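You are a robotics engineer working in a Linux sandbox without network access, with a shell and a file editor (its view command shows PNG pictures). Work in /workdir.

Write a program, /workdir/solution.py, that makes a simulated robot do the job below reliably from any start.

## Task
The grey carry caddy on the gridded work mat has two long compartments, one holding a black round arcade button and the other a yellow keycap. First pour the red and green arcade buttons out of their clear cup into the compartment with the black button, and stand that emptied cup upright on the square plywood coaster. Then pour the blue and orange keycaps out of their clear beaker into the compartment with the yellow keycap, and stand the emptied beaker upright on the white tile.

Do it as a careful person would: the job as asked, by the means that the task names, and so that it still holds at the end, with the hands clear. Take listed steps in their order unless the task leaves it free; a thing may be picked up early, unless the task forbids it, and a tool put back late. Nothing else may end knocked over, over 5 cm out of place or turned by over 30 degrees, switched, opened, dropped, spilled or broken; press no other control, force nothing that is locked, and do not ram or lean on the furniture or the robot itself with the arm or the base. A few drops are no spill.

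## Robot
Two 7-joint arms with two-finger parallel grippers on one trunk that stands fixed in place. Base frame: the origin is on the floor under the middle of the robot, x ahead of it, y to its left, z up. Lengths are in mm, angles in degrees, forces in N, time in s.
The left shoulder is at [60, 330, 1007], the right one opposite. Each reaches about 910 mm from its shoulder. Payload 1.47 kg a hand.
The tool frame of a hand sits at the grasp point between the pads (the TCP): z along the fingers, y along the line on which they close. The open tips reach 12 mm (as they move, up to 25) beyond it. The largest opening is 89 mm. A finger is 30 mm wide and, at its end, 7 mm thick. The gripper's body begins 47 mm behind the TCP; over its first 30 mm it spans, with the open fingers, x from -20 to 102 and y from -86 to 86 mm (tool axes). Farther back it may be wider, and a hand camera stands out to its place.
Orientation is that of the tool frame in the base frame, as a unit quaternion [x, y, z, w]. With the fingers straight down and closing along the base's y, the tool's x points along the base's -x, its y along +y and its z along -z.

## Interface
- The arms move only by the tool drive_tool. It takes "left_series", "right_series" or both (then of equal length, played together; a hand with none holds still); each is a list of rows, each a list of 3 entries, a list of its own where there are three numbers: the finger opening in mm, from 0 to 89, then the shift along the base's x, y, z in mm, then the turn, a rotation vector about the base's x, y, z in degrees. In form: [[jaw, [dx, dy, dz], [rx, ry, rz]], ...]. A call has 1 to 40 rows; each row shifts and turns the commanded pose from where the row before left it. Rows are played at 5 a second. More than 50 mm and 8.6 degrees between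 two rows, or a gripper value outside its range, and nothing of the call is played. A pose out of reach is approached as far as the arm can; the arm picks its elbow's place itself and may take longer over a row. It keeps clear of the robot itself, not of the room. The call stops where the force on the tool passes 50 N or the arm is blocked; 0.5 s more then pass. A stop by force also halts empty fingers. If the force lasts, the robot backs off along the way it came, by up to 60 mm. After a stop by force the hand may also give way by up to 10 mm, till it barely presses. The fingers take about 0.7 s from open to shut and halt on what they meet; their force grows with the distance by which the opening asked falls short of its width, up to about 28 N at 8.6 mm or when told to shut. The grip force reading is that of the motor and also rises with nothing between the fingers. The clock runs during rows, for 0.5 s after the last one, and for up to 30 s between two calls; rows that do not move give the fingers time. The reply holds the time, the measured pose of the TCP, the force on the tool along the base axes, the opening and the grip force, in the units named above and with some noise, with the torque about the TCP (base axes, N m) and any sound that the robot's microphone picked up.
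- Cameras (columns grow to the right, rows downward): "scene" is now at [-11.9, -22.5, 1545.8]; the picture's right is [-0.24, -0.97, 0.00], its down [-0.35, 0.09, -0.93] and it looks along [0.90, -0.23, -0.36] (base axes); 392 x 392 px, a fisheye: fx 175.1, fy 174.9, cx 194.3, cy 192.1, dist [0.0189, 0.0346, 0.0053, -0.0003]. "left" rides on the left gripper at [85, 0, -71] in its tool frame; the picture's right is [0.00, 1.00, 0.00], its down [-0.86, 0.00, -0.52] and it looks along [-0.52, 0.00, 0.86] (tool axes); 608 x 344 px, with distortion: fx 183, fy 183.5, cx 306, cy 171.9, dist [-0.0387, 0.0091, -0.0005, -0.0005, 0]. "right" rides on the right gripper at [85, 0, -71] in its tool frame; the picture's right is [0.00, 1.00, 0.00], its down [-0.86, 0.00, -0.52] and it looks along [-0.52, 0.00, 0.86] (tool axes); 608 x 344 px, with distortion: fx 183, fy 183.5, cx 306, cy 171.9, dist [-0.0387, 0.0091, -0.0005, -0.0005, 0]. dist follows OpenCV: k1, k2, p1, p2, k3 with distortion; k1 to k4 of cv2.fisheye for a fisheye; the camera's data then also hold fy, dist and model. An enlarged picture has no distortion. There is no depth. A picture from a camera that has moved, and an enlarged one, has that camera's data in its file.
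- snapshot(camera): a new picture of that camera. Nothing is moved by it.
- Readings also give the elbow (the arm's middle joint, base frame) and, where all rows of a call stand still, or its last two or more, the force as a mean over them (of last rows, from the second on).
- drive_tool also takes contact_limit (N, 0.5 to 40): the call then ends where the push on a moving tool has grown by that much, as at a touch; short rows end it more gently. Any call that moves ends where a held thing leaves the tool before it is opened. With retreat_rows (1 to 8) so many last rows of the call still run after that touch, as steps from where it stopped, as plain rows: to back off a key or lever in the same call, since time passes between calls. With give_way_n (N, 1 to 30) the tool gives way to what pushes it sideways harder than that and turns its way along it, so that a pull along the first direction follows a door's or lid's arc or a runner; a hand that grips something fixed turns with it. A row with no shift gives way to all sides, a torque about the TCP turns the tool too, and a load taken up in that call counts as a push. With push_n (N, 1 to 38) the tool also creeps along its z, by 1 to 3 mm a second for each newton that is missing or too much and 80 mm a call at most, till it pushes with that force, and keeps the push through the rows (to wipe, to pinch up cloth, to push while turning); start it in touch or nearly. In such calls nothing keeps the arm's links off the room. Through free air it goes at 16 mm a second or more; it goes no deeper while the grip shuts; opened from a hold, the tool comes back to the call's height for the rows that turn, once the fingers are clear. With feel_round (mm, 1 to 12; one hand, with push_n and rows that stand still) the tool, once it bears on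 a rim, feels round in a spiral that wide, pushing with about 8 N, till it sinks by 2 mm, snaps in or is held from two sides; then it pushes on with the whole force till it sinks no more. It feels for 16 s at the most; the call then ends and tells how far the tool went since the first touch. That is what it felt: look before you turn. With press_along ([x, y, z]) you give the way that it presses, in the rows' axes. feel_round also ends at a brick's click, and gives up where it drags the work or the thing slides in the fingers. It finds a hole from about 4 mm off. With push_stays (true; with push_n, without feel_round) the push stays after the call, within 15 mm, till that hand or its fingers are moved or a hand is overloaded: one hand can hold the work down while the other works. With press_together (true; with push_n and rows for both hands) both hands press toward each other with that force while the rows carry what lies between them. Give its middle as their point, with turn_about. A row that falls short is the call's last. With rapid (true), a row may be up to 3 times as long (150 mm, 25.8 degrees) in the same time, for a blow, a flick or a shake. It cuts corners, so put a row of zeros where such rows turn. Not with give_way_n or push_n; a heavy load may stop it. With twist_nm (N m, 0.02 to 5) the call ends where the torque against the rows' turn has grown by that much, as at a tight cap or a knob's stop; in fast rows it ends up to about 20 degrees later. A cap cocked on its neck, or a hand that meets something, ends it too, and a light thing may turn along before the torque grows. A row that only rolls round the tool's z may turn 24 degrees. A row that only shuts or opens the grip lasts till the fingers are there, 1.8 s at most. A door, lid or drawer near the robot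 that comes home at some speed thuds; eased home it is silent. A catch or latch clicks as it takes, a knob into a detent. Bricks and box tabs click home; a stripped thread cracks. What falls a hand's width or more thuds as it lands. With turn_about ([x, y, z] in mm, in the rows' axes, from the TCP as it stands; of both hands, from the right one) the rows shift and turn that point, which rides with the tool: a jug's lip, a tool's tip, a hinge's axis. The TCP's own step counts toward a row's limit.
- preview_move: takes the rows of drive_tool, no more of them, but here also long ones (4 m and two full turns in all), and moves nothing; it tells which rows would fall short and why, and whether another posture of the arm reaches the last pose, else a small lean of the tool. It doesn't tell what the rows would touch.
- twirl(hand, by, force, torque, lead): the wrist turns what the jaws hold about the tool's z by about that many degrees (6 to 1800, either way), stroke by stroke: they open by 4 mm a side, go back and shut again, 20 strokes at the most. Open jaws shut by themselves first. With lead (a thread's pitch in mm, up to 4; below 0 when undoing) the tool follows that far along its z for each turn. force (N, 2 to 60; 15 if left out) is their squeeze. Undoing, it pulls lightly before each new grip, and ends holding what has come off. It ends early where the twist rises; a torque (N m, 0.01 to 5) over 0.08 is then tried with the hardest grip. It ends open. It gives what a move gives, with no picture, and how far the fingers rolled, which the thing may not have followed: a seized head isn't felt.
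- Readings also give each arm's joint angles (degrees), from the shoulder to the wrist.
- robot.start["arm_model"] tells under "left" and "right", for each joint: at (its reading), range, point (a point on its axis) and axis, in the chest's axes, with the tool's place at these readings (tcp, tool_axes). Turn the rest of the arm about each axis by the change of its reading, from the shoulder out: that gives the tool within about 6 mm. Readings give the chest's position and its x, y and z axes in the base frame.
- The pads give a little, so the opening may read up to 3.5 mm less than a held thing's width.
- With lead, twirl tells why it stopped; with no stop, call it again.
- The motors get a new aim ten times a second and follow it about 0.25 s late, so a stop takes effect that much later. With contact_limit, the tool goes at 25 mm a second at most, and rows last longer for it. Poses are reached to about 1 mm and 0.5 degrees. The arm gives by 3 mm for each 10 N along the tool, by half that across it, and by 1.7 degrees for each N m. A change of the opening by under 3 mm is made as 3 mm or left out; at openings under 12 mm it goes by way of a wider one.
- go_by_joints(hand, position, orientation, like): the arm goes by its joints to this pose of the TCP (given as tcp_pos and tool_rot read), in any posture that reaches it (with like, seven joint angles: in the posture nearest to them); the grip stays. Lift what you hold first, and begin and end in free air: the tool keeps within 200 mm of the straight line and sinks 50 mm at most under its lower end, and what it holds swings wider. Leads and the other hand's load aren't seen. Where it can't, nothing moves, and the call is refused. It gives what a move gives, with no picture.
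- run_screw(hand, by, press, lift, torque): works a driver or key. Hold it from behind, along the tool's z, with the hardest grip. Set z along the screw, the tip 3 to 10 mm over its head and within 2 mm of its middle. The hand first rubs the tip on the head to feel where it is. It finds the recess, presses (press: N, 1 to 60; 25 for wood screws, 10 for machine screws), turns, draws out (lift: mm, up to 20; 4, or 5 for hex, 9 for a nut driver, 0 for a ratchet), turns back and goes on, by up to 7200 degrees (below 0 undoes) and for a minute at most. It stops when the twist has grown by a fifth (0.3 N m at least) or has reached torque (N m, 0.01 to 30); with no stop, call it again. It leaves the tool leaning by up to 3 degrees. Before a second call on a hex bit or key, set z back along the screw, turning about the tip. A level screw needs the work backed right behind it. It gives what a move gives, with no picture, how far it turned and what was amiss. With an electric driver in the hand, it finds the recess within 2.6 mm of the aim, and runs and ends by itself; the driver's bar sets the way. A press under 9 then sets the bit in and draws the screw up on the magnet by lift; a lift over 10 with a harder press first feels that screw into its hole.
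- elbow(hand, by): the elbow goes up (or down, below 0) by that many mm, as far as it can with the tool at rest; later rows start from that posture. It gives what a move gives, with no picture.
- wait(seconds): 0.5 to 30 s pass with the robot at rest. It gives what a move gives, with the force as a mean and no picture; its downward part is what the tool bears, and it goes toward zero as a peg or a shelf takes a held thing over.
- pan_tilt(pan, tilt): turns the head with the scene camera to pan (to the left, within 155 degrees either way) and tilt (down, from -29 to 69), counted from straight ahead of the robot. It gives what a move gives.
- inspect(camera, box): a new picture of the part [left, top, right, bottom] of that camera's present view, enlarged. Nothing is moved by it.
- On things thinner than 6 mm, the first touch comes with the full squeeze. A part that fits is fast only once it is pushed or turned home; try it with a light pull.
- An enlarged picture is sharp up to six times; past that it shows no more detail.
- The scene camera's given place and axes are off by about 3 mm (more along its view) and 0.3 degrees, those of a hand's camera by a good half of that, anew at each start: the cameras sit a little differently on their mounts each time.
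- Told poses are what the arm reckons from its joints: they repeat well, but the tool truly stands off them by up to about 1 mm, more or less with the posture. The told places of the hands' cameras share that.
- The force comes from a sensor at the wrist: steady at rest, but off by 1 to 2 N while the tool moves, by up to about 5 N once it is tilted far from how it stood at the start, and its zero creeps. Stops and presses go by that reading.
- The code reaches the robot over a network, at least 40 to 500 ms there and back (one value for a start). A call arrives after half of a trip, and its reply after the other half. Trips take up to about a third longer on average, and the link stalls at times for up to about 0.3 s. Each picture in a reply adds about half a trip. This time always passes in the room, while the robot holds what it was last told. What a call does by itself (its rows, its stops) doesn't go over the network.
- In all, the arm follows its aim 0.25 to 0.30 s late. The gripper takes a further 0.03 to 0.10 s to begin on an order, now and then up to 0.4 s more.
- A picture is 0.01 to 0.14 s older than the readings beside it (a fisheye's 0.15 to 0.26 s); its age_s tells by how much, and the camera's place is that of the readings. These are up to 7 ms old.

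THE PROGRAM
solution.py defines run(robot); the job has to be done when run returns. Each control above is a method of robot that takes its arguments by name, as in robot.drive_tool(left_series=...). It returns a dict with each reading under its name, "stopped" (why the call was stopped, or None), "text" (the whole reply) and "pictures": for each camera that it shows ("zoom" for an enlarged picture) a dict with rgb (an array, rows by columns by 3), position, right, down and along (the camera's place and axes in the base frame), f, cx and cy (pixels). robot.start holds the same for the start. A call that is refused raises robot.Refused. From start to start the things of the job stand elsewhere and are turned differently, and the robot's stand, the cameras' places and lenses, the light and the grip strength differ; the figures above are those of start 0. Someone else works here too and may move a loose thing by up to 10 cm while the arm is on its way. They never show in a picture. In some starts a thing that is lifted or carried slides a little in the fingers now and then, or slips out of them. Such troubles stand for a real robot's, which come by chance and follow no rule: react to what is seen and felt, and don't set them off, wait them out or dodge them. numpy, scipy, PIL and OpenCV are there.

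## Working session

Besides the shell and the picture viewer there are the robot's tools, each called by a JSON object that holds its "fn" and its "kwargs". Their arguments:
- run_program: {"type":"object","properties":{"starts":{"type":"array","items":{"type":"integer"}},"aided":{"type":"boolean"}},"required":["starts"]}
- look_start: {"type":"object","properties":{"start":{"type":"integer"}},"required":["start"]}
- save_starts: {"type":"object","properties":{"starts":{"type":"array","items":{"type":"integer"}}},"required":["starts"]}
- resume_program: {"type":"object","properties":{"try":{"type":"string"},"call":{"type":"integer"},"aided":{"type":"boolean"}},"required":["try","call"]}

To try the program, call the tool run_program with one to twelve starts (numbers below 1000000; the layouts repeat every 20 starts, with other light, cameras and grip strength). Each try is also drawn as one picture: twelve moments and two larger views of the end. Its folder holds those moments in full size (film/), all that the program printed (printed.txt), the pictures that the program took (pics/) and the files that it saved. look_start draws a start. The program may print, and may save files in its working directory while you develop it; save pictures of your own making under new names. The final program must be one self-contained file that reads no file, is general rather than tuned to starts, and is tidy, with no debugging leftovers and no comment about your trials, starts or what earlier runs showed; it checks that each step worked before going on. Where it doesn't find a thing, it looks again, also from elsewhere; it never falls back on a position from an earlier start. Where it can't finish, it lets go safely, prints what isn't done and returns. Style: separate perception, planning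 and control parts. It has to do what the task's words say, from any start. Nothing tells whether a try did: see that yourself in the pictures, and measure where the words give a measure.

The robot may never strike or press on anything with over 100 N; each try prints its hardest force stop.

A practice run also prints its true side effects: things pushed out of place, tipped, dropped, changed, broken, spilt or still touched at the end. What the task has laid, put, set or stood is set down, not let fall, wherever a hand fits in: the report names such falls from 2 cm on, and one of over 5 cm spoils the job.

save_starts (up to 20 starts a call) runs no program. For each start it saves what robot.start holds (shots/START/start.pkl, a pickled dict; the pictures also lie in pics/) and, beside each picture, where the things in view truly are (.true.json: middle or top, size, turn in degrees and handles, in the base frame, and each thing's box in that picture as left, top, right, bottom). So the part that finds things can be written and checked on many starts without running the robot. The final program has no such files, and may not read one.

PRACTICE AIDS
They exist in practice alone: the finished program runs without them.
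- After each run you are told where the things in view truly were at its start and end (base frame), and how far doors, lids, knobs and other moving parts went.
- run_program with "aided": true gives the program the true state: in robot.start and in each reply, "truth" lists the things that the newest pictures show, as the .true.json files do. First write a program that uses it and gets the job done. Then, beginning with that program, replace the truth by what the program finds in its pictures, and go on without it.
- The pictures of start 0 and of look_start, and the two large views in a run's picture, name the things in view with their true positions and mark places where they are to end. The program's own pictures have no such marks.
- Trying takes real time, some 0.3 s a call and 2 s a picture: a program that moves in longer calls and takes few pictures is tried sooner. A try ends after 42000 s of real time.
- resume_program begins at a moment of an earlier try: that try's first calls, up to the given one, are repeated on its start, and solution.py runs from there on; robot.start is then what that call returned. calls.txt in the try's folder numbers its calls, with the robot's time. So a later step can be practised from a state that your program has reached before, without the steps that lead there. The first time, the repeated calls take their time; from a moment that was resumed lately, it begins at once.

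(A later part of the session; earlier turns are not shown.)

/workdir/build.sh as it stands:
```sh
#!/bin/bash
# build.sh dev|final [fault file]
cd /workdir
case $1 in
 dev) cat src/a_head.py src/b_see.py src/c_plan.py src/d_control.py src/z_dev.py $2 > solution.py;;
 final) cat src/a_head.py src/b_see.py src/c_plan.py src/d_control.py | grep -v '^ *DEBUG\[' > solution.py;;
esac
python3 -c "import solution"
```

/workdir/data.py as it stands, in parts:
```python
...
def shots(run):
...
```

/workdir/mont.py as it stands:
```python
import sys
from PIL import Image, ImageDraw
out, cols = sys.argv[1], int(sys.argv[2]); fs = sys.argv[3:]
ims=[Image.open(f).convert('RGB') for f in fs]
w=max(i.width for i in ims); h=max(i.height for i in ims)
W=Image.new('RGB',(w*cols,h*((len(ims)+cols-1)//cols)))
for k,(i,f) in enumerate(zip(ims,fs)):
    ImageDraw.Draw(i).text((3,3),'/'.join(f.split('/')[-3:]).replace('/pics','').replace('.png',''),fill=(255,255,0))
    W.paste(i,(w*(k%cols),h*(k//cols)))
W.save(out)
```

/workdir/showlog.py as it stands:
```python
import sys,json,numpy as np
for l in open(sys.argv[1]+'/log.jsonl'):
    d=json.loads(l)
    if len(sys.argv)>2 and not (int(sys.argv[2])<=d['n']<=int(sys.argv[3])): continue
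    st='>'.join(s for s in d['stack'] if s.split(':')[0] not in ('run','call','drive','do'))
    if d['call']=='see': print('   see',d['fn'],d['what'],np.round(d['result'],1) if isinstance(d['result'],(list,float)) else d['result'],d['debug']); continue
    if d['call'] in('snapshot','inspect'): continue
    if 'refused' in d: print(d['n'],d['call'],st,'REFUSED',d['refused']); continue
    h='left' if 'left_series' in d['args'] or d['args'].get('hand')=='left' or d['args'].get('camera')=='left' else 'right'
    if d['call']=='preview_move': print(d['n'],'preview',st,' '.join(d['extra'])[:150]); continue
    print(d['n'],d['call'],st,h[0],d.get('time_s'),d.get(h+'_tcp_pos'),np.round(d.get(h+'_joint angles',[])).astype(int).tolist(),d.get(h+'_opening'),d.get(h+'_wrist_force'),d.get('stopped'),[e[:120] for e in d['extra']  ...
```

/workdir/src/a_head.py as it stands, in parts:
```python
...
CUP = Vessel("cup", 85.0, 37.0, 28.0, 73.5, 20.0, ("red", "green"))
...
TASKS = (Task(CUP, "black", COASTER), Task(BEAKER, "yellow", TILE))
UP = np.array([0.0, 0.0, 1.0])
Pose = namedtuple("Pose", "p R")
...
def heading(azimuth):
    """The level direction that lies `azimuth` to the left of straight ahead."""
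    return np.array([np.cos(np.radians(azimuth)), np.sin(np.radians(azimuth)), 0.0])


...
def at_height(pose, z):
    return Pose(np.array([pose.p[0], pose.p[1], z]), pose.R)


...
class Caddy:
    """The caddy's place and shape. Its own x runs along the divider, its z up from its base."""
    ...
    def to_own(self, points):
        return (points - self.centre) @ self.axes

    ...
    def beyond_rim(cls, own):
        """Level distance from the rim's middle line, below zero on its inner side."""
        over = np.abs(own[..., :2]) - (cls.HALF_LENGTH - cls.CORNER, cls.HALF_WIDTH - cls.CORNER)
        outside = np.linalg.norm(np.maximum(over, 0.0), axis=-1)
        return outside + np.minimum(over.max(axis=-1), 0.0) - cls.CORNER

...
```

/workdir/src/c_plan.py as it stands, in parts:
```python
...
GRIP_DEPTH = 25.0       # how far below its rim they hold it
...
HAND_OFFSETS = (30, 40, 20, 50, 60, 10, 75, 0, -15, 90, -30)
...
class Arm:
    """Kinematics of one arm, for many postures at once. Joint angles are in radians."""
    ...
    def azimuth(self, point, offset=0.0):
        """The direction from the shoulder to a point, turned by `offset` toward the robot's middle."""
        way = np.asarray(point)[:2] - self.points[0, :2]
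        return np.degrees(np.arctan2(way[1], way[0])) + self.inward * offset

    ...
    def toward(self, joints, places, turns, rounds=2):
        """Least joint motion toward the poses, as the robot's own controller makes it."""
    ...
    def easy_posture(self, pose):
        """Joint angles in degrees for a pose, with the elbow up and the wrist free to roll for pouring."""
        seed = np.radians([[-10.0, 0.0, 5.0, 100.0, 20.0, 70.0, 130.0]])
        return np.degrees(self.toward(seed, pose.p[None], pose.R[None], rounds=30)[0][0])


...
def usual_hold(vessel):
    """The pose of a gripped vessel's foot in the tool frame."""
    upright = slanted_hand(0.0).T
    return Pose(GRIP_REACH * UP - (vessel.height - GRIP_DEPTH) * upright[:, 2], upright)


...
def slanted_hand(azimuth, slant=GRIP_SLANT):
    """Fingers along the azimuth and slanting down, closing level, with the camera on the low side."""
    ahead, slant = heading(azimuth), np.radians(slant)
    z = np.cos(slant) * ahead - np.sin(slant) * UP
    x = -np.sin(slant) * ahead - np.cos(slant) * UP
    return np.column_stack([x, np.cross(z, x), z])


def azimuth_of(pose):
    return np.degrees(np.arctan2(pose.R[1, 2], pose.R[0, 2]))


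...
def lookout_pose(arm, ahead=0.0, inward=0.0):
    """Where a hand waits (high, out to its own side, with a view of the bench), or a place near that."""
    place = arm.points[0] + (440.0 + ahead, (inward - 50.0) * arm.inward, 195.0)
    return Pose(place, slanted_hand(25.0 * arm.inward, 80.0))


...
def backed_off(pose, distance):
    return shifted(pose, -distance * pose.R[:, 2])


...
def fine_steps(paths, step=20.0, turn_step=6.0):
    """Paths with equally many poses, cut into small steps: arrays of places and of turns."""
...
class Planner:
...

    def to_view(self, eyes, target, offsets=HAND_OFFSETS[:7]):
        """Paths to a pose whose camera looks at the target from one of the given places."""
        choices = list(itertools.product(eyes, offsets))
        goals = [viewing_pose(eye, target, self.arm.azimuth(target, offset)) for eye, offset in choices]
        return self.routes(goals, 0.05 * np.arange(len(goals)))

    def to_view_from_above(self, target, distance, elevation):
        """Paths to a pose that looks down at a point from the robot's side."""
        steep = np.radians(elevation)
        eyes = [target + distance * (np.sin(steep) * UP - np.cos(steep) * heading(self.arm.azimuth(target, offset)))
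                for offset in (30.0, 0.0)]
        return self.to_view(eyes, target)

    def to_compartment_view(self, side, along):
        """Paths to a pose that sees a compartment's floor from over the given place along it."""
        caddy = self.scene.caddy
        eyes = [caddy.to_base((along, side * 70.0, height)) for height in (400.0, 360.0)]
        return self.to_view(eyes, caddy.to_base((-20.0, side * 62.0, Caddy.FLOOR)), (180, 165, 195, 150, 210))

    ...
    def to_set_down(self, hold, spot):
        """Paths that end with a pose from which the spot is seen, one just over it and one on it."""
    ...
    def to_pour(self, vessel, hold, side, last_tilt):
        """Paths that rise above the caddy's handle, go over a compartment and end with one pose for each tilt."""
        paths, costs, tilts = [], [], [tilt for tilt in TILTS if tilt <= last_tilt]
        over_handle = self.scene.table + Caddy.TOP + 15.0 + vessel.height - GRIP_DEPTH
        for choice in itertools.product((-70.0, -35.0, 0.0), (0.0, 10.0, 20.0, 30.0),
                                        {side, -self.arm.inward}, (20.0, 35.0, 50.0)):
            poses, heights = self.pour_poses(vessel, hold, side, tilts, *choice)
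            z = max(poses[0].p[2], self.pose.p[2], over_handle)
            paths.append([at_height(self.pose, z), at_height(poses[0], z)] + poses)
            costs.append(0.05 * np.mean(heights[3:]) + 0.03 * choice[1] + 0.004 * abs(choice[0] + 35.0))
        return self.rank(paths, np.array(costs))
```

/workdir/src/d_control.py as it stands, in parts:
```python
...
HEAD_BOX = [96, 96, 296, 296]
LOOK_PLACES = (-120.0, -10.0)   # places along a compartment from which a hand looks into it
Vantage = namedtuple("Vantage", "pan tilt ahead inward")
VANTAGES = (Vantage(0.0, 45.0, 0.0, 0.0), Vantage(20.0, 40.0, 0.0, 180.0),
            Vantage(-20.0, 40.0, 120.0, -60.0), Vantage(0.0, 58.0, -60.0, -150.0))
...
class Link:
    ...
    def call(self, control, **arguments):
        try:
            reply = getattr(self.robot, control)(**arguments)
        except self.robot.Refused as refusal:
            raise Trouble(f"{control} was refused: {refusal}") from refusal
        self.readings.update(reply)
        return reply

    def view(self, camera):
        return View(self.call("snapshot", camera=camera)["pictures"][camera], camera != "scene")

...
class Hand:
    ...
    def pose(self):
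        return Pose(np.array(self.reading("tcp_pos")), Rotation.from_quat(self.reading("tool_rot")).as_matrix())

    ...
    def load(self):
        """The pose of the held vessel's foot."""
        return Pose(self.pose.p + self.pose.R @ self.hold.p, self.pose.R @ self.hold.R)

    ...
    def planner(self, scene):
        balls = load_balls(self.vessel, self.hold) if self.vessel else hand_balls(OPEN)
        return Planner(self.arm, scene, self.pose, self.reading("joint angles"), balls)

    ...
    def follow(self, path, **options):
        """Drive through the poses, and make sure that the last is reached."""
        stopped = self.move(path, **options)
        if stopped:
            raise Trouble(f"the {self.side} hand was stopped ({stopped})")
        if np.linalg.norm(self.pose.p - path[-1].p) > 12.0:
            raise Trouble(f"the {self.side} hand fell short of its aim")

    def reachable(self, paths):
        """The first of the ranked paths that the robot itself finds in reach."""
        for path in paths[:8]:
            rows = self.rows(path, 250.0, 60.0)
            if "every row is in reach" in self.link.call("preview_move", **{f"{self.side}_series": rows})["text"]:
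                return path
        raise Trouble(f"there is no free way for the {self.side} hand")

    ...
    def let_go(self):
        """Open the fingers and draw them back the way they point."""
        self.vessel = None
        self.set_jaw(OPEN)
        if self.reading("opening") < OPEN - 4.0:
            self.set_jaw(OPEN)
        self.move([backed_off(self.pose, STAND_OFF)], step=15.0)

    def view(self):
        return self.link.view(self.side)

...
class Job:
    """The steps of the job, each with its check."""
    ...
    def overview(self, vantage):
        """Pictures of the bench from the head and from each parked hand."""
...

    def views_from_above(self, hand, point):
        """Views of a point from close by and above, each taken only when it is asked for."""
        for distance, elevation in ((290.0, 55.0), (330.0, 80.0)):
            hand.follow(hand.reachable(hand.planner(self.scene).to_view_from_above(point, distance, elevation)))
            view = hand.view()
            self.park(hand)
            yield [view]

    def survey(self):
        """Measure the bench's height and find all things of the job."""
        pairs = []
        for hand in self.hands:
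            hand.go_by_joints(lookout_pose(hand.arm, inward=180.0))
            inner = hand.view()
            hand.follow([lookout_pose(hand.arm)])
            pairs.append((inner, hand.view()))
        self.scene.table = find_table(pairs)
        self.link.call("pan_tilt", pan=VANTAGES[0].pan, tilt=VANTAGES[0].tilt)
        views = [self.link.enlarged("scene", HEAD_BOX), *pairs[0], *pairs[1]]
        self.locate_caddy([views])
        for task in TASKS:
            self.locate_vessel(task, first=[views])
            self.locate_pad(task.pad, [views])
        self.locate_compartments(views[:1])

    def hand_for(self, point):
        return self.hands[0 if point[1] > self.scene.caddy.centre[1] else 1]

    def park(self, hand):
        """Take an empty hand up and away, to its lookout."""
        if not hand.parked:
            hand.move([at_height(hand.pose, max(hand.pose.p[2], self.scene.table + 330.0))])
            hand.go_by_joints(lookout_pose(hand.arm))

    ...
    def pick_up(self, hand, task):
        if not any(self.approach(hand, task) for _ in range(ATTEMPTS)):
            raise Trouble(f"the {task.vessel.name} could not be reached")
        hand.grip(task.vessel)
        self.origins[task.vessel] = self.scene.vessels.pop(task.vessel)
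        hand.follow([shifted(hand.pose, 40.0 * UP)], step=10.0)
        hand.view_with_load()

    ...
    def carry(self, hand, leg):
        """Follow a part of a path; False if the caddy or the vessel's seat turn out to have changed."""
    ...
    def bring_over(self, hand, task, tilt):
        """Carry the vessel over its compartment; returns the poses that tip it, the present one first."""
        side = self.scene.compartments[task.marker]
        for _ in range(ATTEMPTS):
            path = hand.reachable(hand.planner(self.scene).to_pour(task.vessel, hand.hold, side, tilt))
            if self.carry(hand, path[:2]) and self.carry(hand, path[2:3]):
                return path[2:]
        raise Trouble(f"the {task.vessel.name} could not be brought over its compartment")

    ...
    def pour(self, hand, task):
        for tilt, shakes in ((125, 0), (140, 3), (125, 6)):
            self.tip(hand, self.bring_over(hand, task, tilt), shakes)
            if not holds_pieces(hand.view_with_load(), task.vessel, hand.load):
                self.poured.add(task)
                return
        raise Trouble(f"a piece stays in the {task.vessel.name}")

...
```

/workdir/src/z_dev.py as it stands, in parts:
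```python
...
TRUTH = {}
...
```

{"fn": "run_program", "kwargs": {"starts": [43,47,49,53], "aided": true}}

```text
start 43: the program ran to its end; ended at 269 s after 140 calls; force stops 0; side effects: none; picture: runs/012_start43/film.png
truly, at the start (base frame, mm): empty measuring cup middle [653.0, -230.0, 856.0], turned -90.0 degrees; caddy top [698.0, -9.0, 817.0], turned 0.0 degrees; arcade button middle [653.0, -217.0, 827.0], turned -90.0 degrees; arcade button middle [653.0, -243.0, 827.0], turned -90.0 degrees; plywood coaster middle [531.0, -299.0, 815.0], turned -72.0 degrees; lab beaker middle [666.0, 310.0, 860.0], turned 0.0 degrees; caddy top [698.0, 108.0, 817.0], turned 0.0 degrees; transfer tile middle [588.0, 446.0, 816.0], turned 132.0 degrees
truly, at the end (base frame, mm): empty measuring cup middle [529.0, -297.0, 861.0], turned -104.0 degrees; caddy top [698.0, -9.0, 817.0], turned 0.0 degrees; arcade button middle [631.0, -50.0, 827.0], turned 68.0 degrees; arcade button middle [670.0, 1.0, 827.0], turned -89.0 degrees; plywood coaster middle [531.0, -299.0, 815.0], turned -72.0 degrees; lab beaker middle [666.0, 310.0, 860.0], turned 0.0 degrees; caddy top [698.0, 108.0, 817.0], turned 0.0 degrees; transfer tile middle [588.0, 446.0, 816.0], turned 132.0 degrees
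truly, parts that move: wide cabinet first drawer slides from 0 (shut) to 317 (open) mm: 0 at the start, 0 to 0 on the way, 0 at the end
FAULT mode 0
FAULT drop cup from [ 530. -298.  845.]
Trying again, because the cup is no longer between the fingers.
Trying again, because the cup is not where it was.
Trying again, because the cup is not where it was.
Giving up, because the cup is not where it was.
Not done: standing the cup on the coaster.
Not done: pouring the beaker into the compartment with the yellow piece.
Not done: standing the beaker on the tile.

start 47: the program ran to its end; ended at 212 s after 132 calls; force stops 0; side effects: none; picture: runs/012_start47/film.png
truly, at the start (base frame, mm): empty measuring cup middle [655.0, -404.0, 856.0], turned -90.0 degrees; caddy top [700.0, -183.0, 817.0], turned 0.0 degrees; arcade button middle [655.0, -391.0, 827.0], turned -90.0 degrees; arcade button middle [655.0, -417.0, 827.0], turned -90.0 degrees; plywood coaster middle [681.0, -511.0, 815.0], turned 0.0 degrees; lab beaker middle [668.0, 136.0, 860.0], turned 0.0 degrees; caddy top [700.0, -66.0, 817.0], turned 0.0 degrees; transfer tile middle [539.0, 174.0, 816.0], turned 79.0 degrees
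truly, at the end (base frame, mm): empty measuring cup middle [685.0, -507.0, 861.0], turned -93.0 degrees; caddy top [700.0, -183.0, 817.0], turned 0.0 degrees; arcade button middle [618.0, -168.0, 827.0], turned 85.0 degrees; arcade button middle [572.0, -154.0, 827.0], turned -114.0 degrees; plywood coaster middle [681.0, -511.0, 815.0], turned 0.0 degrees; lab beaker middle [668.0, 136.0, 860.0], turned 0.0 degrees; caddy top [700.0, -66.0, 817.0], turned 0.0 degrees; transfer tile middle [539.0, 174.0, 816.0], turned 79.0 degrees
truly, parts that move: wide cabinet first drawer slides from 0 (shut) to 317 (open) mm: 0 at the start, 0 to 0 on the way, 0 at the end; end cabinet first drawer slides from 0 (shut) to 383 (open) mm: 0 at the start, 0 to 0 on the way, 0 at the end
FAULT mode 0
FAULT drop cup from [ 690. -510.  837.]
Trying again, because the cup is no longer between the fingers.
Trying again, because the cup is not where it was.
Trying again, because the cup is not where it was.
Giving up, because the cup is not where it was.
Not done: standing the cup on the coaster.
Not done: pouring the beaker into the compartment with the yellow piece.
Not done: standing the beaker on the tile.

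start 49: the program ran to its end; ended at 172 s after 101 calls; force stops 0; side effects: measuring cup tipped; measuring cup on the floor; measuring cup was dropped, not set down; picture: runs/012_start49/film.png
truly, at the start (base frame, mm): empty measuring cup middle [705.0, -276.0, 856.0], turned -90.0 degrees; caddy top [750.0, -55.0, 817.0], turned 0.0 degrees; arcade button middle [705.0, -289.0, 827.0], turned -90.0 degrees; plywood coaster middle [576.0, -388.0, 815.0], turned 160.0 degrees; lab beaker middle [718.0, 264.0, 860.0], turned 0.0 degrees; caddy top [750.0, 62.0, 817.0], turned 0.0 degrees; transfer tile middle [570.0, 273.0, 816.0], turned 1.0 degrees
truly, at the end (base frame, mm): empty measuring cup middle [117.0, -559.0, 45.0], turned -48.0 degrees; caddy top [750.0, -55.0, 817.0], turned 0.0 degrees; arcade button middle [721.0, -16.0, 827.0], turned -118.0 degrees; plywood coaster middle [576.0, -388.0, 815.0], turned 160.0 degrees; lab beaker middle [718.0, 264.0, 860.0], turned 0.0 degrees; caddy top [750.0, 62.0, 817.0], turned 0.0 degrees; transfer tile middle [570.0, 273.0, 816.0], turned 1.0 degrees
truly, parts that move: wide cabinet first drawer slides from 0 (shut) to 317 (open) mm: 0 at the start, 0 to 0 on the way, 0 at the end
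FAULT mode 1
FAULT drop cup from [ 530. -417.  896.]
Trying again, because the cup is no longer between the fingers.
Trying again, because the cup is not where it was.
Trying again, because the cup is not where it was.
Giving up, because the cup is not where it was.
Not done: standing the cup on the coaster.
Not done: pouring the beaker into the compartment with the yellow piece.
Not done: standing the beaker on the tile.

start 53: the program ran to its end; ended at 167 s after 102 calls; force stops 0; side effects: measuring cup tipped; picture: runs/012_start53/film.png
truly, at the start (base frame, mm): empty measuring cup middle [697.0, -280.0, 856.0], turned -90.0 degrees; caddy top [742.0, -59.0, 817.0], turned 0.0 degrees; arcade button middle [697.0, -267.0, 827.0], turned -90.0 degrees; arcade button middle [697.0, -293.0, 827.0], turned -90.0 degrees; plywood coaster middle [563.0, -426.0, 815.0], turned 16.0 degrees; lab beaker middle [710.0, 260.0, 860.0], turned 0.0 degrees; caddy top [742.0, 58.0, 817.0], turned 0.0 degrees; transfer tile middle [725.0, 455.0, 816.0], turned 38.0 degrees
truly, at the end (base frame, mm): empty measuring cup middle [667.0, -338.0, 847.0], turned -102.0 degrees; caddy top [742.0, -59.0, 817.0], turned 0.0 degrees; arcade button middle [734.0, -81.0, 827.0], turned -1.0 degrees; arcade button middle [842.0, -23.0, 827.0], turned -139.0 degrees; plywood coaster middle [563.0, -426.0, 815.0], turned 16.0 degrees; lab beaker middle [710.0, 260.0, 860.0], turned 0.0 degrees; caddy top [742.0, 58.0, 817.0], turned 0.0 degrees; transfer tile middle [725.0, 455.0, 816.0], turned 38.0 degrees
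truly, parts that move: wide cabinet first drawer slides from 0 (shut) to 317 (open) mm: 0 at the start, 0 to 0 on the way, 0 at the end
FAULT mode 1
Trying again, because the cup is no longer between the fingers.
Trying again, because the cup is not where it was.
Trying again, because the cup is not where it was.
Giving up, because the cup is not where it was.
Not done: standing the cup on the coaster.
Not done: pouring the beaker into the compartment with the yellow piece.
Not done: standing the beaker on the tile.
```

```bash
cd /workdir && f(){ python3 showlog.py $@ | grep -v "preview\|pan_tilt" | sed -E 's/advance:[0-9]+>//; s/>move:[0-9]+//; s/:[0-9]+//g; s/\[-?[0-9]+(, -?[0-9]+){6}\]//' | cut -c1-230; }; f runs/012_start53 18 62; echo; f runs/012_start43 76 100
```

```text
18 drive_tool pick_up>grip>set_jaw r 41.1 [694.3, -280.5, 875.1]  74.1 [-0.3, 0.3, 0.8] None []
19 drive_tool pick_up>follow r 42.9 [694.3, -281.0, 915.3]  74.1 [0.2, 0.1, -0.6] None []
   see find_hold ['cup'] [43.4  0.  46.4] {'score': 0.41, 'change': [1.0, 0.0, -2.0, 0.0]}
22 drive_tool pour>bring_over>carry>follow r 47.9 [710.1, -70.4, 1095.8]  74.1 [-0.1, 0.0, -0.4] None []
   see find_hold ['cup'] [43.4  0.  44.4] {'score': 0.38, 'change': [1.0, 0.0, -4.0, 0.0]}
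   see find_caddy [] [748.  -2. 811.   0.] {'score': 0.3858396112918854}
27 drive_tool pour>bring_over>carry>follow r 52.8 [709.3, -69.8, 1018.0]  74.1 [-0.1, -0.2, -0.4] None []
   see find_hold ['cup'] [44.4 -1.  44.4] {'score': 0.42, 'change': [2.0, -1.0, -4.0, 0.0]}
   see find_caddy [] [750.  -2. 811.   0.] {'score': 0.3744237422943115}
32 drive_tool pour>tip>follow r 65.1 [673.3, -75.6, 1000.0]  73.6 [0.0, -0.1, -0.4] None ['heard: thud, thud']
33 drive_tool pour>tip>follow r 66.3 [669.2, -76.3, 998.1]  73.6 [0.3, 0.2, 0.0] None []
34 wait pour>tip r 68.0 [669.3, -76.4, 998.1]  73.6 [0.1, 0.1, 0.0] None []
35 drive_tool pour>tip>follow r 74.6 [709.4, -70.0, 1017.2]  73.6 [0.1, -0.2, -0.2] None []
   see find_hold ['cup'] [44.4 -1.  44.4] {'score': 0.45, 'change': [2.0, -1.0, -4.0, 0.0]}
   see holds_pieces ['cup'] False {'share': [0.0, 0.0]}
38 drive_tool stand><genexpr>>hover_over>follow r 79.0 [559.1, -370.0, 1017.3]  58.0 [-0.1, 0.0, 0.2] stopped in row 13 (right hand): the held thing left the tool; the commanded pose is now the measured one ['heard: thud']
39 drive_tool recover>let_go>set_jaw r 80.7 [558.9, -369.7, 1017.3]  88.8 [0.2, 0.1, -0.3] None []
40 drive_tool recover>let_go r 83.1 [496.8, -412.6, 1091.4]  88.8 [-0.1, 0.2, 0.1] None []
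41 drive_tool recover>park r 84.3 [497.4, -412.3, 1139.9]  88.8 [0.1, 0.3, -0.1] None []
42 go_by_joints recover>park>go_by_joints r 86.1 [500.0, -379.9, 1202.6]  88.8 [0.0, 0.3, 0.0] None []
   see find_caddy [] [746.  -2. 811.   0.] {'score': 0.34606465697288513}
48 drive_tool recover>locate_vessel>search>views_from_above>follow r 91.9 [502.0, -398.5, 1007.3]  88.8 [0.2, -0.1, 0.2] None []
50 drive_tool recover>locate_vessel>search>views_from_above>park r 94.1 [501.2, -398.0, 1140.0]  88.8 [0.2, 0.0, 0.0] None []
51 go_by_joints recover>locate_vessel>search>views_from_above>park>go_by_joints r 95.5 [500.4, -379.6, 1202.1]  88.8 [-0.1, 0.1, 0.2] None []
   see find_vessel ['cup'] [ 521.7 -361.4  811. ] {'score': [1.0, 0.39], 'z': -4.0}
53 drive_tool pick_up><genexpr>>approach>follow r 98.9 [457.7, -407.8, 949.4]  88.8 [0.1, 0.5, 0.3] None []
   see find_vessel ['cup'] None {'score': [1.0, 0.26], 'z': -2.0}
55 drive_tool pick_up><genexpr>>approach>follow r 100.6 [458.7, -408.1, 949.2]  88.8 [0.1, 0.1, 0.3] None []
56 drive_tool recover>let_go>set_jaw r 102.0 [458.7, -408.1, 949.3]  88.8 [0.0, 0.3, 0.2] None []
57 drive_tool recover>let_go r 104.2 [398.3, -451.8, 1023.4]  88.8 [0.0, 0.3, 0.0] None []
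58 drive_tool recover>park r 105.8 [398.7, -452.4, 1140.9]  88.8 [0.1, -0.1, -0.4] None []
59 go_by_joints recover>park>go_by_joints r 108.4 [499.3, -379.9, 1202.2]  88.8 [0.2, 0.2, -0.1] None []

76 drive_tool stand><genexpr>>hover_over>view_with_load>drop r 169.2 [524.9, -302.4, 892.8]  88.8 [0.0, -1.2, 0.2] None []
   see find_pad ['coaster'] [ 529.  -300.5  818. ] {'score': [0.69]}
77 drive_tool stand><genexpr>>hover_over>follow r 170.6 [525.3, -302.9, 888.8]  88.8 [0.4, -1.2, 0.3] None []
78 drive_tool recover>let_go>set_jaw r 172.1 [525.1, -303.1, 888.7]  88.8 [0.2, -1.2, 0.1] None []
79 drive_tool recover>let_go r 174.8 [460.0, -346.6, 959.2]  88.8 [0.5, -1.1, 0.2] None []
80 drive_tool recover>park r 177.2 [460.5, -346.5, 1143.5]  88.8 [0.4, -1.5, 0.1] None []
81 go_by_joints recover>park>go_by_joints r 179.2 [500.4, -380.2, 1201.7]  88.8 [0.3, -0.1, -0.1] None []
   see find_caddy [] [694.  52. 813.   0.] {'score': 0.45751991868019104}
87 drive_tool recover>locate_vessel>search>views_from_above>follow r 186.2 [476.0, -335.1, 1009.4]  88.8 [0.2, -0.4, -0.2] None []
89 drive_tool recover>locate_vessel>search>views_from_above>park r 188.7 [476.0, -335.3, 1142.8]  88.8 [0.2, -0.3, -0.3] None []
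90 go_by_joints recover>locate_vessel>search>views_from_above>park>go_by_joints r 190.4 [500.1, -380.5, 1202.2]  88.8 [0.3, -0.3, -0.2] None []
   see find_vessel ['cup'] [ 530.5 -296.   813. ] {'score': [1.0, 0.47], 'z': 4.0}
92 drive_tool pick_up><genexpr>>approach>follow r 194.4 [473.3, -350.4, 950.9]  88.8 [-0.3, -1.4, 0.1] None []
   see find_vessel ['cup'] [ 541.5 -280.   813. ] {'score': [1.0, 0.36], 'z': 2.0}
94 drive_tool pick_up><genexpr>>approach r 198.9 [511.3, -309.2, 915.6]  88.8 [-0.3, -1.5, 0.3] None []
   see find_vessel ['cup'] None {'score': [1.0, 0.28], 'z': 4.0}
96 drive_tool pick_up><genexpr>>approach>follow r 201.7 [485.1, -335.4, 951.7]  88.8 [0.2, -1.5, 0.1] None []
97 drive_tool recover>let_go>set_jaw r 203.2 [485.3, -335.3, 951.7]  88.8 [0.0, -1.4, 0.4] None []
98 drive_tool recover>let_go r 205.6 [432.5, -388.2, 1026.0]  88.8 [0.1, -1.3, 0.4] None []
99 drive_tool recover>park r 207.3 [431.9, -387.6, 1143.2]  88.8 [0.1, -1.5, 0.1] None []
100 go_by_joints recover>park>go_by_joints r 209.2 [500.6, -379.8, 1202.2]  88.8 [0.3, -0.5, 0.1] None []
```

View /workdir/runs/012_start53/film.png

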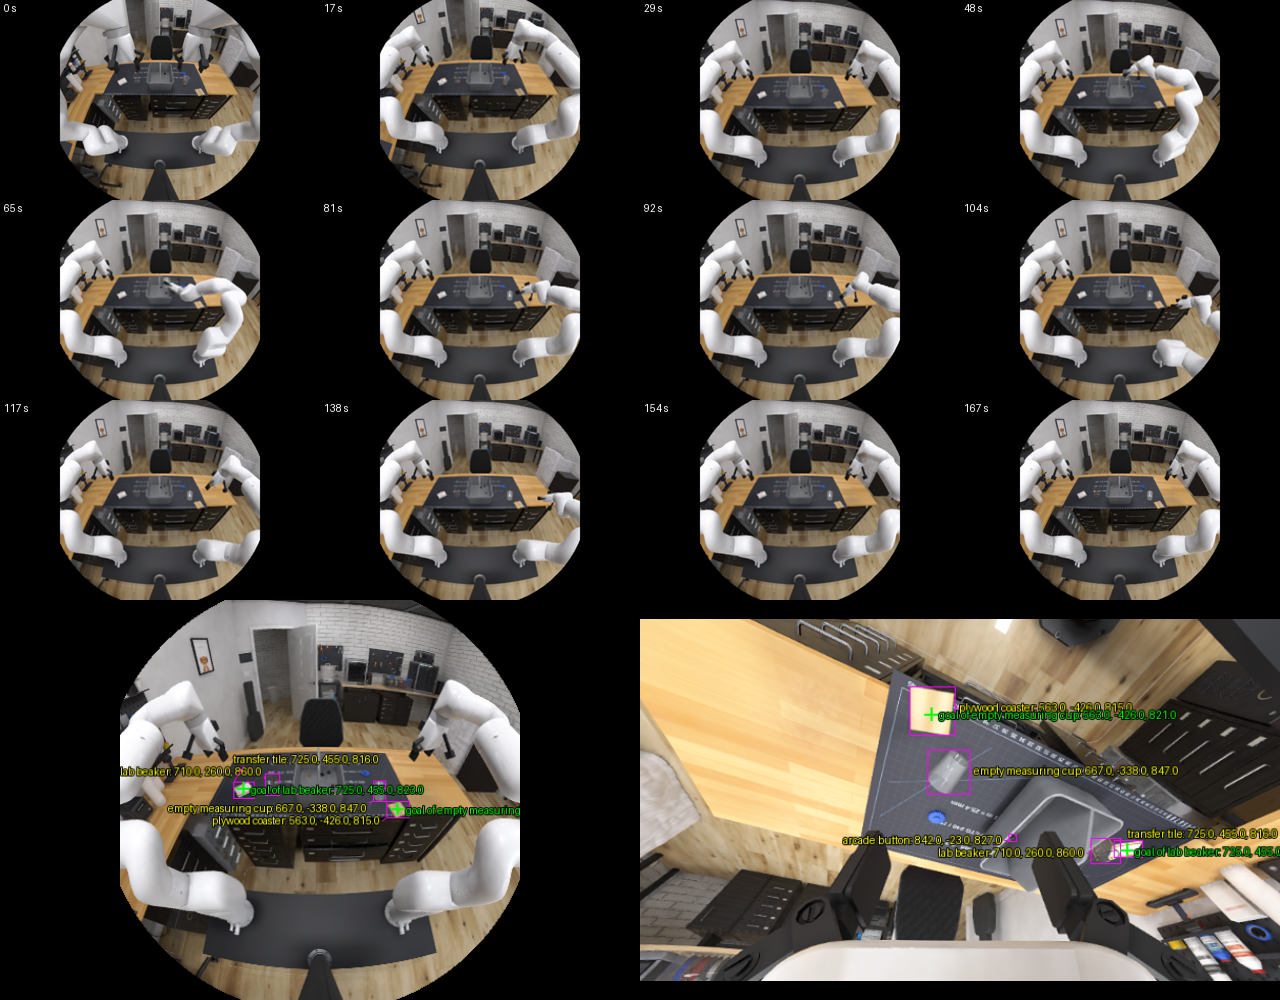

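```bash
cd /workdir && python3 - <<'EOF'
from data import *
import os
fs=[]
for r,ns in (('runs/012_start53',(8,46,49,54,44)),('runs/012_start43',(88,93,95,83))):
    N={s['n']:s for s in shots(r)}
    fs+=[N[n]['path']+'.png' for n in ns if n in N]
os.system('python3 mont.py view/a.png 3 '+' '.join(fs))
print(fs)
EOF
```

```text
['runs/012_start53/pics/010_right.png', 'runs/012_start53/pics/058_right.png', 'runs/012_start53/pics/062_right.png', 'runs/012_start53/pics/068_right.png', 'runs/012_start53/pics/056_zoom.png', 'runs/012_start43/pics/109_right.png', 'runs/012_start43/pics/115_right.png', 'runs/012_start43/pics/118_right.png', 'runs/012_start43/pics/104_zoom.png']
```

View /workdir/view/a.png

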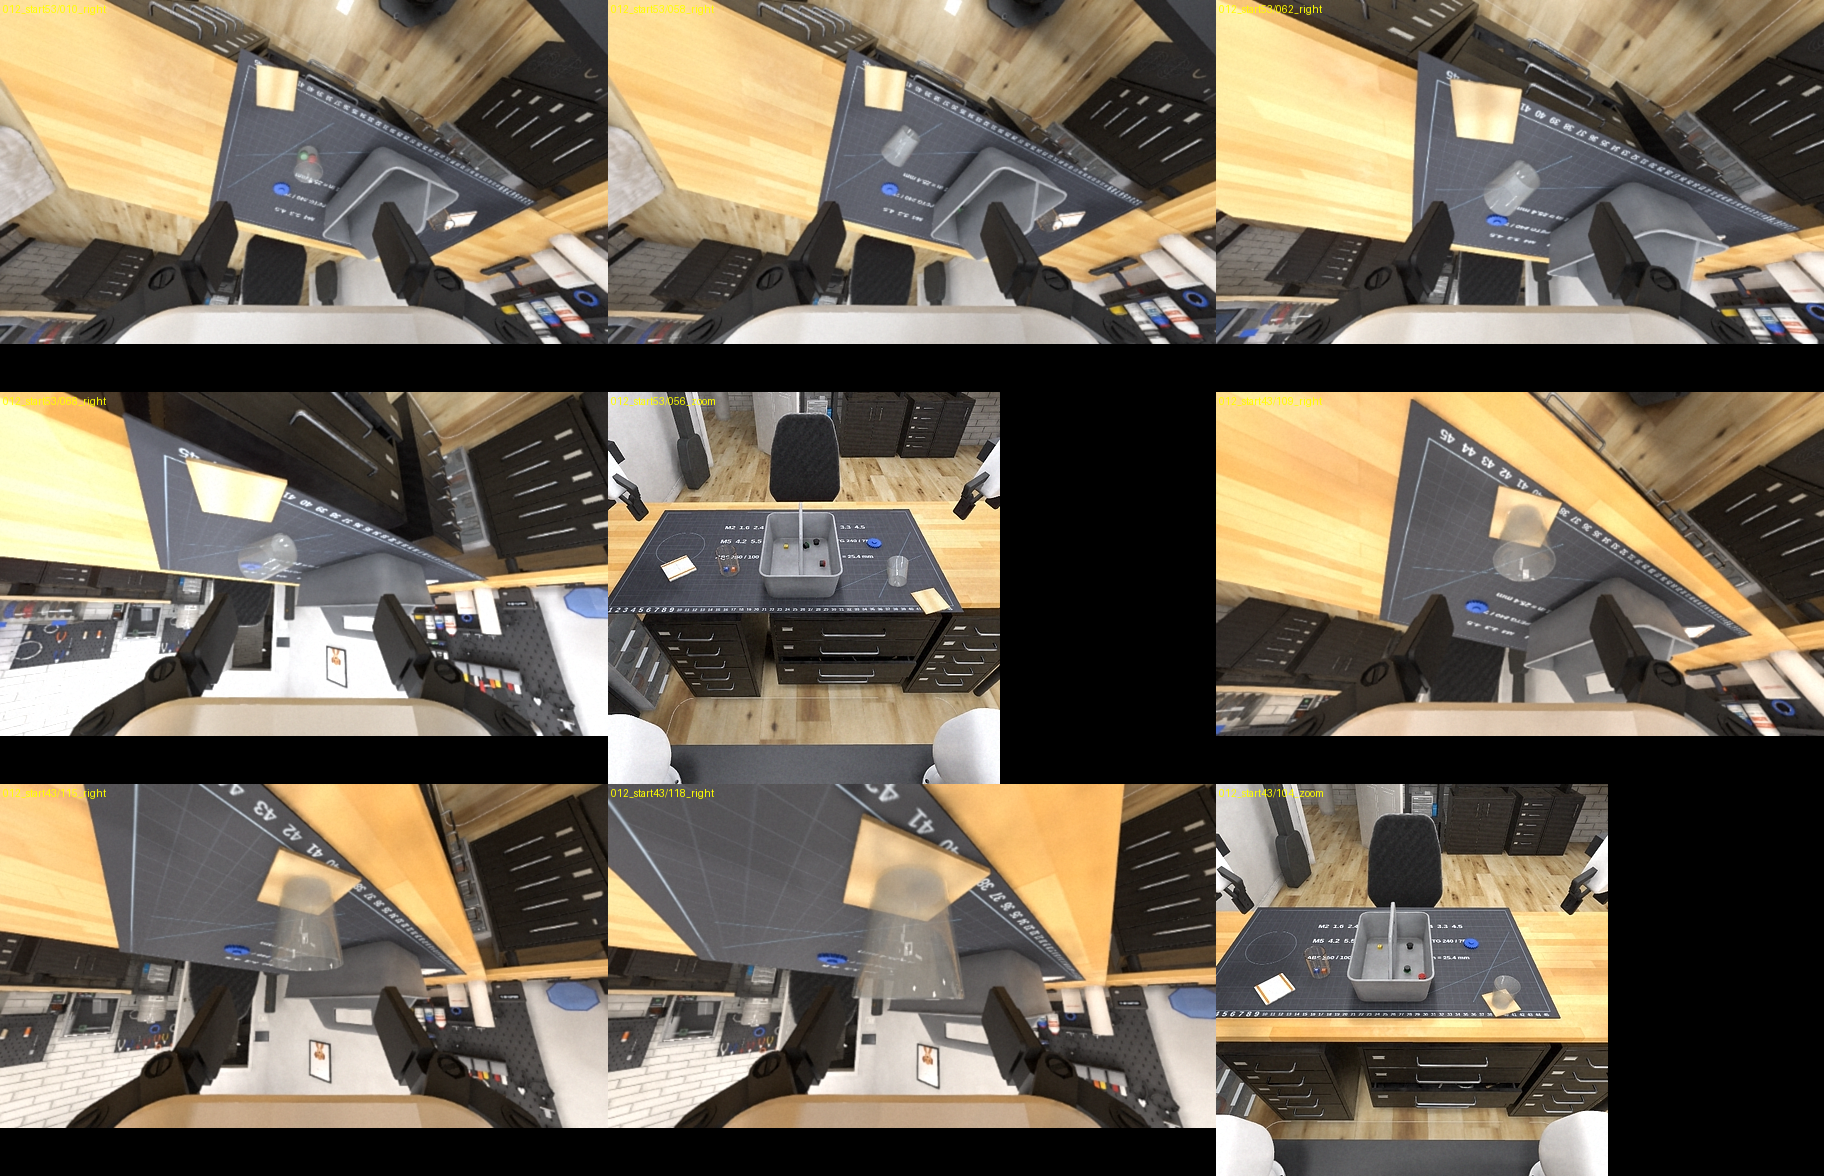

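```bash
cd /workdir && cat > /tmp/tl.py <<'EOF'
import sys,pickle,json,time
exec(open('/workdir/src/a_head.py').read()+open('/workdir/src/c_plan.py').read())
np.set_printoptions(precision=0, suppress=True, linewidth=200)
st=pickle.load(open('/workdir/shots/0/start.pkl','rb'))
def sim(arm,q,pose,path):
    P,R=fine_steps([[pose]+path]); q=np.radians(q)[None]; tr=[]; miss=0
    for k in range(P.shape[1]):
        q,e,_=arm.toward(q,P[:,k],R[:,k]); tr.append(q[0]); miss=max(miss,e[0])
    tr=np.array(tr); room=np.degrees(np.minimum(tr-arm.low,arm.high-tr)).min(axis=0)
    return np.degrees(q[0]),room,miss
for h in('right','left'):
    arm=Arm(st,h); print(np.degrees(arm.low),np.degrees(arm.high)); lo=lookout_pose(arm); q0=arm.easy_posture(lo); print(q0)
    for c in ((520,-400),(660,-280),(760,-420),(660,-100)):
        c=np.array([c[0],c[1]*arm.inward,813+35.]); out=[]
        for yaw in range(0,360,30):
            axis=heading(yaw*arm.inward); hold=usual_hold(CUP); foot=c-42*axis
            turn=np.column_stack([-UP,np.cross(axis,-UP),axis])@hold.R.T; g=Pose(foot-turn@hold.p,turn)
            best=None
            for way in (0,1):
                # yaw in two ways
                a0=azimuth_of(lo); d=(yaw*arm.inward-a0+180)%360-180
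                if way: d-=360*np.sign(d)
                top=at_height(g,1100.)
                path=[Pose(lo.p+(top.p-lo.p)*s,slanted_hand(a0+d*s,90)) for s in (0.33,0.66,1)]+[backed_off(g,105),g]
                q,room,miss=sim(arm,q0,lo,path)
                r=(room.min()-max(miss-6,0),room.argmin()+1,way)
                best=r if best is None or r>best else best
            out.append(f'{yaw}:{best[0]:.0f}j{best[1]}{"*"*best[2]}')
        print(h,c,*out)
EOF
python3 /tmp/tl.py
```

```text
[-175. -116. -175.   -3. -175.  -95. -175.] [175. 118. 175. 181. 175. 178. 175.]
[-12.  -9.   2.  90.   6.  91. 146.]
right [ 520. -400.  848.] 0:-45j4 30:-30j4 60:29j7 90:34j7 120:34j7 150:10j4 180:3j4 210:24j4* 240:35j7* 270:33j7* 300:23j7* 330:-46j4*
right [ 660. -280.  848.] 0:-127j7* 30:-99j7 60:-52j4 90:33j7 120:33j7 150:34j7 180:21j4 210:34j7* 240:35j7* 270:35j7* 300:-31j4* 330:-99j4*
right [ 760. -420.  848.] 0:-196j7 30:-143j7 60:-97j4 90:-62j4 120:-111j4 150:-118j4 180:-128j4 210:-23j4* 240:-40j4* 270:-44j4* 300:-106j4* 330:-169j7*
right [ 660. -100.  848.] 0:-131j7* 30:-153j7 60:-119j4 90:-45j4 120:13j4 150:25j4 180:32j7 210:29j7* 240:30j7* 270:26j4* 300:-28j4* 330:-94j4*
[-175. -116. -175.   -3. -175.  -95. -175.] [175. 118. 175. 181. 175. 178. 175.]
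[-12.  -9.   2.  90.   6.  91. 146.]
left [520. 400. 848.] 0:-45j4 30:-30j4 60:29j7 90:34j7 120:34j7 150:10j4 180:3j4 210:24j4* 240:35j7* 270:33j7* 300:23j7* 330:-46j4*
left [660. 280. 848.] 0:-127j7* 30:-99j7 60:-52j4 90:33j7 120:33j7 150:34j7 180:21j4 210:34j7* 240:35j7* 270:35j7* 300:-33j4* 330:-100j4*
left [760. 420. 848.] 0:-196j7 30:-143j7 60:-97j4 90:-62j4 120:-111j4 150:-6j7 180:-133j4 210:-28j4* 240:-91j4* 270:-38j4* 300:-125j4* 330:-169j7*
left [660. 100. 848.] 0:-138j4* 30:-152j7 60:-104j4 90:-45j4 120:14j4 150:25j4 180:32j7 210:29j7* 240:30j7* 270:-54j4* 300:-21j4* 330:-88j4*
```

```bash
cd /workdir && cp -r src src_v1 && cat > sub.py <<'EOF'
def sub(p,pairs):
    s=open('/workdir/src/'+p).read()
    for a,b in pairs:
        if isinstance(a,tuple):
            i=s.index(a[0]); j=s.index(a[1],i); s=s[:i]+b+s[j:]
        else:
            assert s.count(a)==1,(p,a,s.count(a))
            s=s.replace(a,b)
    open('/workdir/src/'+p,'w').write(s)
EOF
python3 - <<'EOF'
import sys; sys.path.insert(0,'/workdir')
from sub import sub
sub('c_plan.py',[
("""        \"\"\"Paths that rise above the caddy's handle, go over a compartment and end with one pose for each tilt.\"\"\"
""","""        \"\"\"Paths that rise, go over the compartment on the given side and end with one pose for each tilt.\"\"\"
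"""),
("        over_handle = self.scene.table + Caddy.TOP + 15.0 + vessel.height - GRIP_DEPTH\n",""),
("self.pose.p[2], over_handle)","self.pose.p[2])"),
(("    def to_view_from_above","    def to_compartment_view"),'''    def to_close_view(self, target, elevation, offset):
        """Paths to a pose that looks down at a point from close by, from about the given direction."""
        steep = np.radians(elevation)
        aheads = [heading(self.arm.azimuth(target, offset + more)) for more in (0.0, -15.0, 15.0)]
        eyes = [target + 270.0 * (np.sin(steep) * UP - np.cos(steep) * ahead) for ahead in aheads]
        return self.to_view(eyes, target, offset + np.array([0.0, -15.0, 15.0, -30.0, 30.0]))

'''),
("def to_view(self, eyes, target, offsets=HAND_OFFSETS[:7]):","def to_view(self, eyes, target, offsets):"),
])
sub('d_control.py',[
("self.carry(hand, path[:2]) and self.carry(hand, path[2:3])","self.carry(hand, path[:1]) and self.carry(hand, path[1:3])"),
("LOOK_PLACES =","CLOSE_LOOKS = ((55.0, 15.0), (80.0, 15.0), (50.0, -35.0), (50.0, 65.0))   # elevation, and turn toward the middle\nLOOK_PLACES ="),
(("    def views_from_above","    def survey"),'''    def close_views(self, hand, point):
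        """Views of a point from close by, from one direction after another, each taken only when it is asked for."""
        for elevation, offset in CLOSE_LOOKS:
            try:
                path = hand.reachable(hand.planner(self.scene).to_close_view(point, elevation, offset))
            except Trouble:
                continue
            hand.follow(path)
            yield hand.view()

'''),
])
EOF
cat > src/fault_c.py <<'EOF'

# ---- data collection: drop the emptied vessels on the way to their pads, and look at them
import zlib
def collect(robot):
    job = Job(robot); job.survey(); rng = np.random.default_rng(zlib.crc32(robot.start['pictures']['scene']['rgb'].tobytes()))
    for task in TASKS:
        hand = job.hand_for(job.scene.vessels[task.vessel])
        job.pick_up(hand, task); job.pour(hand, task)
        path = hand.reachable(hand.planner(job.scene).to_set_down(hand.hold, job.scene.pads[task.pad]))
        rows = hand.rows(path[:-2], 30., 6.); side = job.scene.compartments[task.marker]
        pos = hand.pose.p + np.cumsum([r[1] for r in rows], axis=0)
        ok = np.flatnonzero(Caddy.beyond_rim(job.scene.caddy.to_own(pos)) > 60)
        k = ok[int(rng.uniform(0, 0.6) * len(ok))]
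        rows = [[r[0] if i < k else task.vessel.width + 3., r[1], r[2]] for i, r in enumerate(rows[:k + 3])]
        job.link.call('drive_tool', **{f'{hand.side}_series': rows}); hand.vessel = None
        hand.let_go(); job.park(hand); job.overview(VANTAGES[0])
        t = TRUTH['empty measuring cup' if task.vessel == CUP else 'lab beaker']
        print('FAULT drop', task.vessel.name, pos[k].round(), '->', t['centre'], t.get('size'))
        if t['centre'][2] > 800:
            list(job.close_views(hand, np.array([*(t['centre'][:2] + rng.normal(0, 12, 2)), job.scene.table + 35.])))
        job.park(hand)
_run = collect
EOF
./build.sh dev src/fault_c.py; python3 -c "
from data import *
S=shots('runs/012_start53'); print(S[-1]['T']['empty measuring cup'])"
```

```text
[{'name': 'empty measuring cup', 'centre': [667.0, -338.0, 847.0], 'size': [76.0, 74.0, 85.0], 'yaw': -102.0, 'tilt': 85, 'foot_top_z': [800.0, 894.0]}]
```

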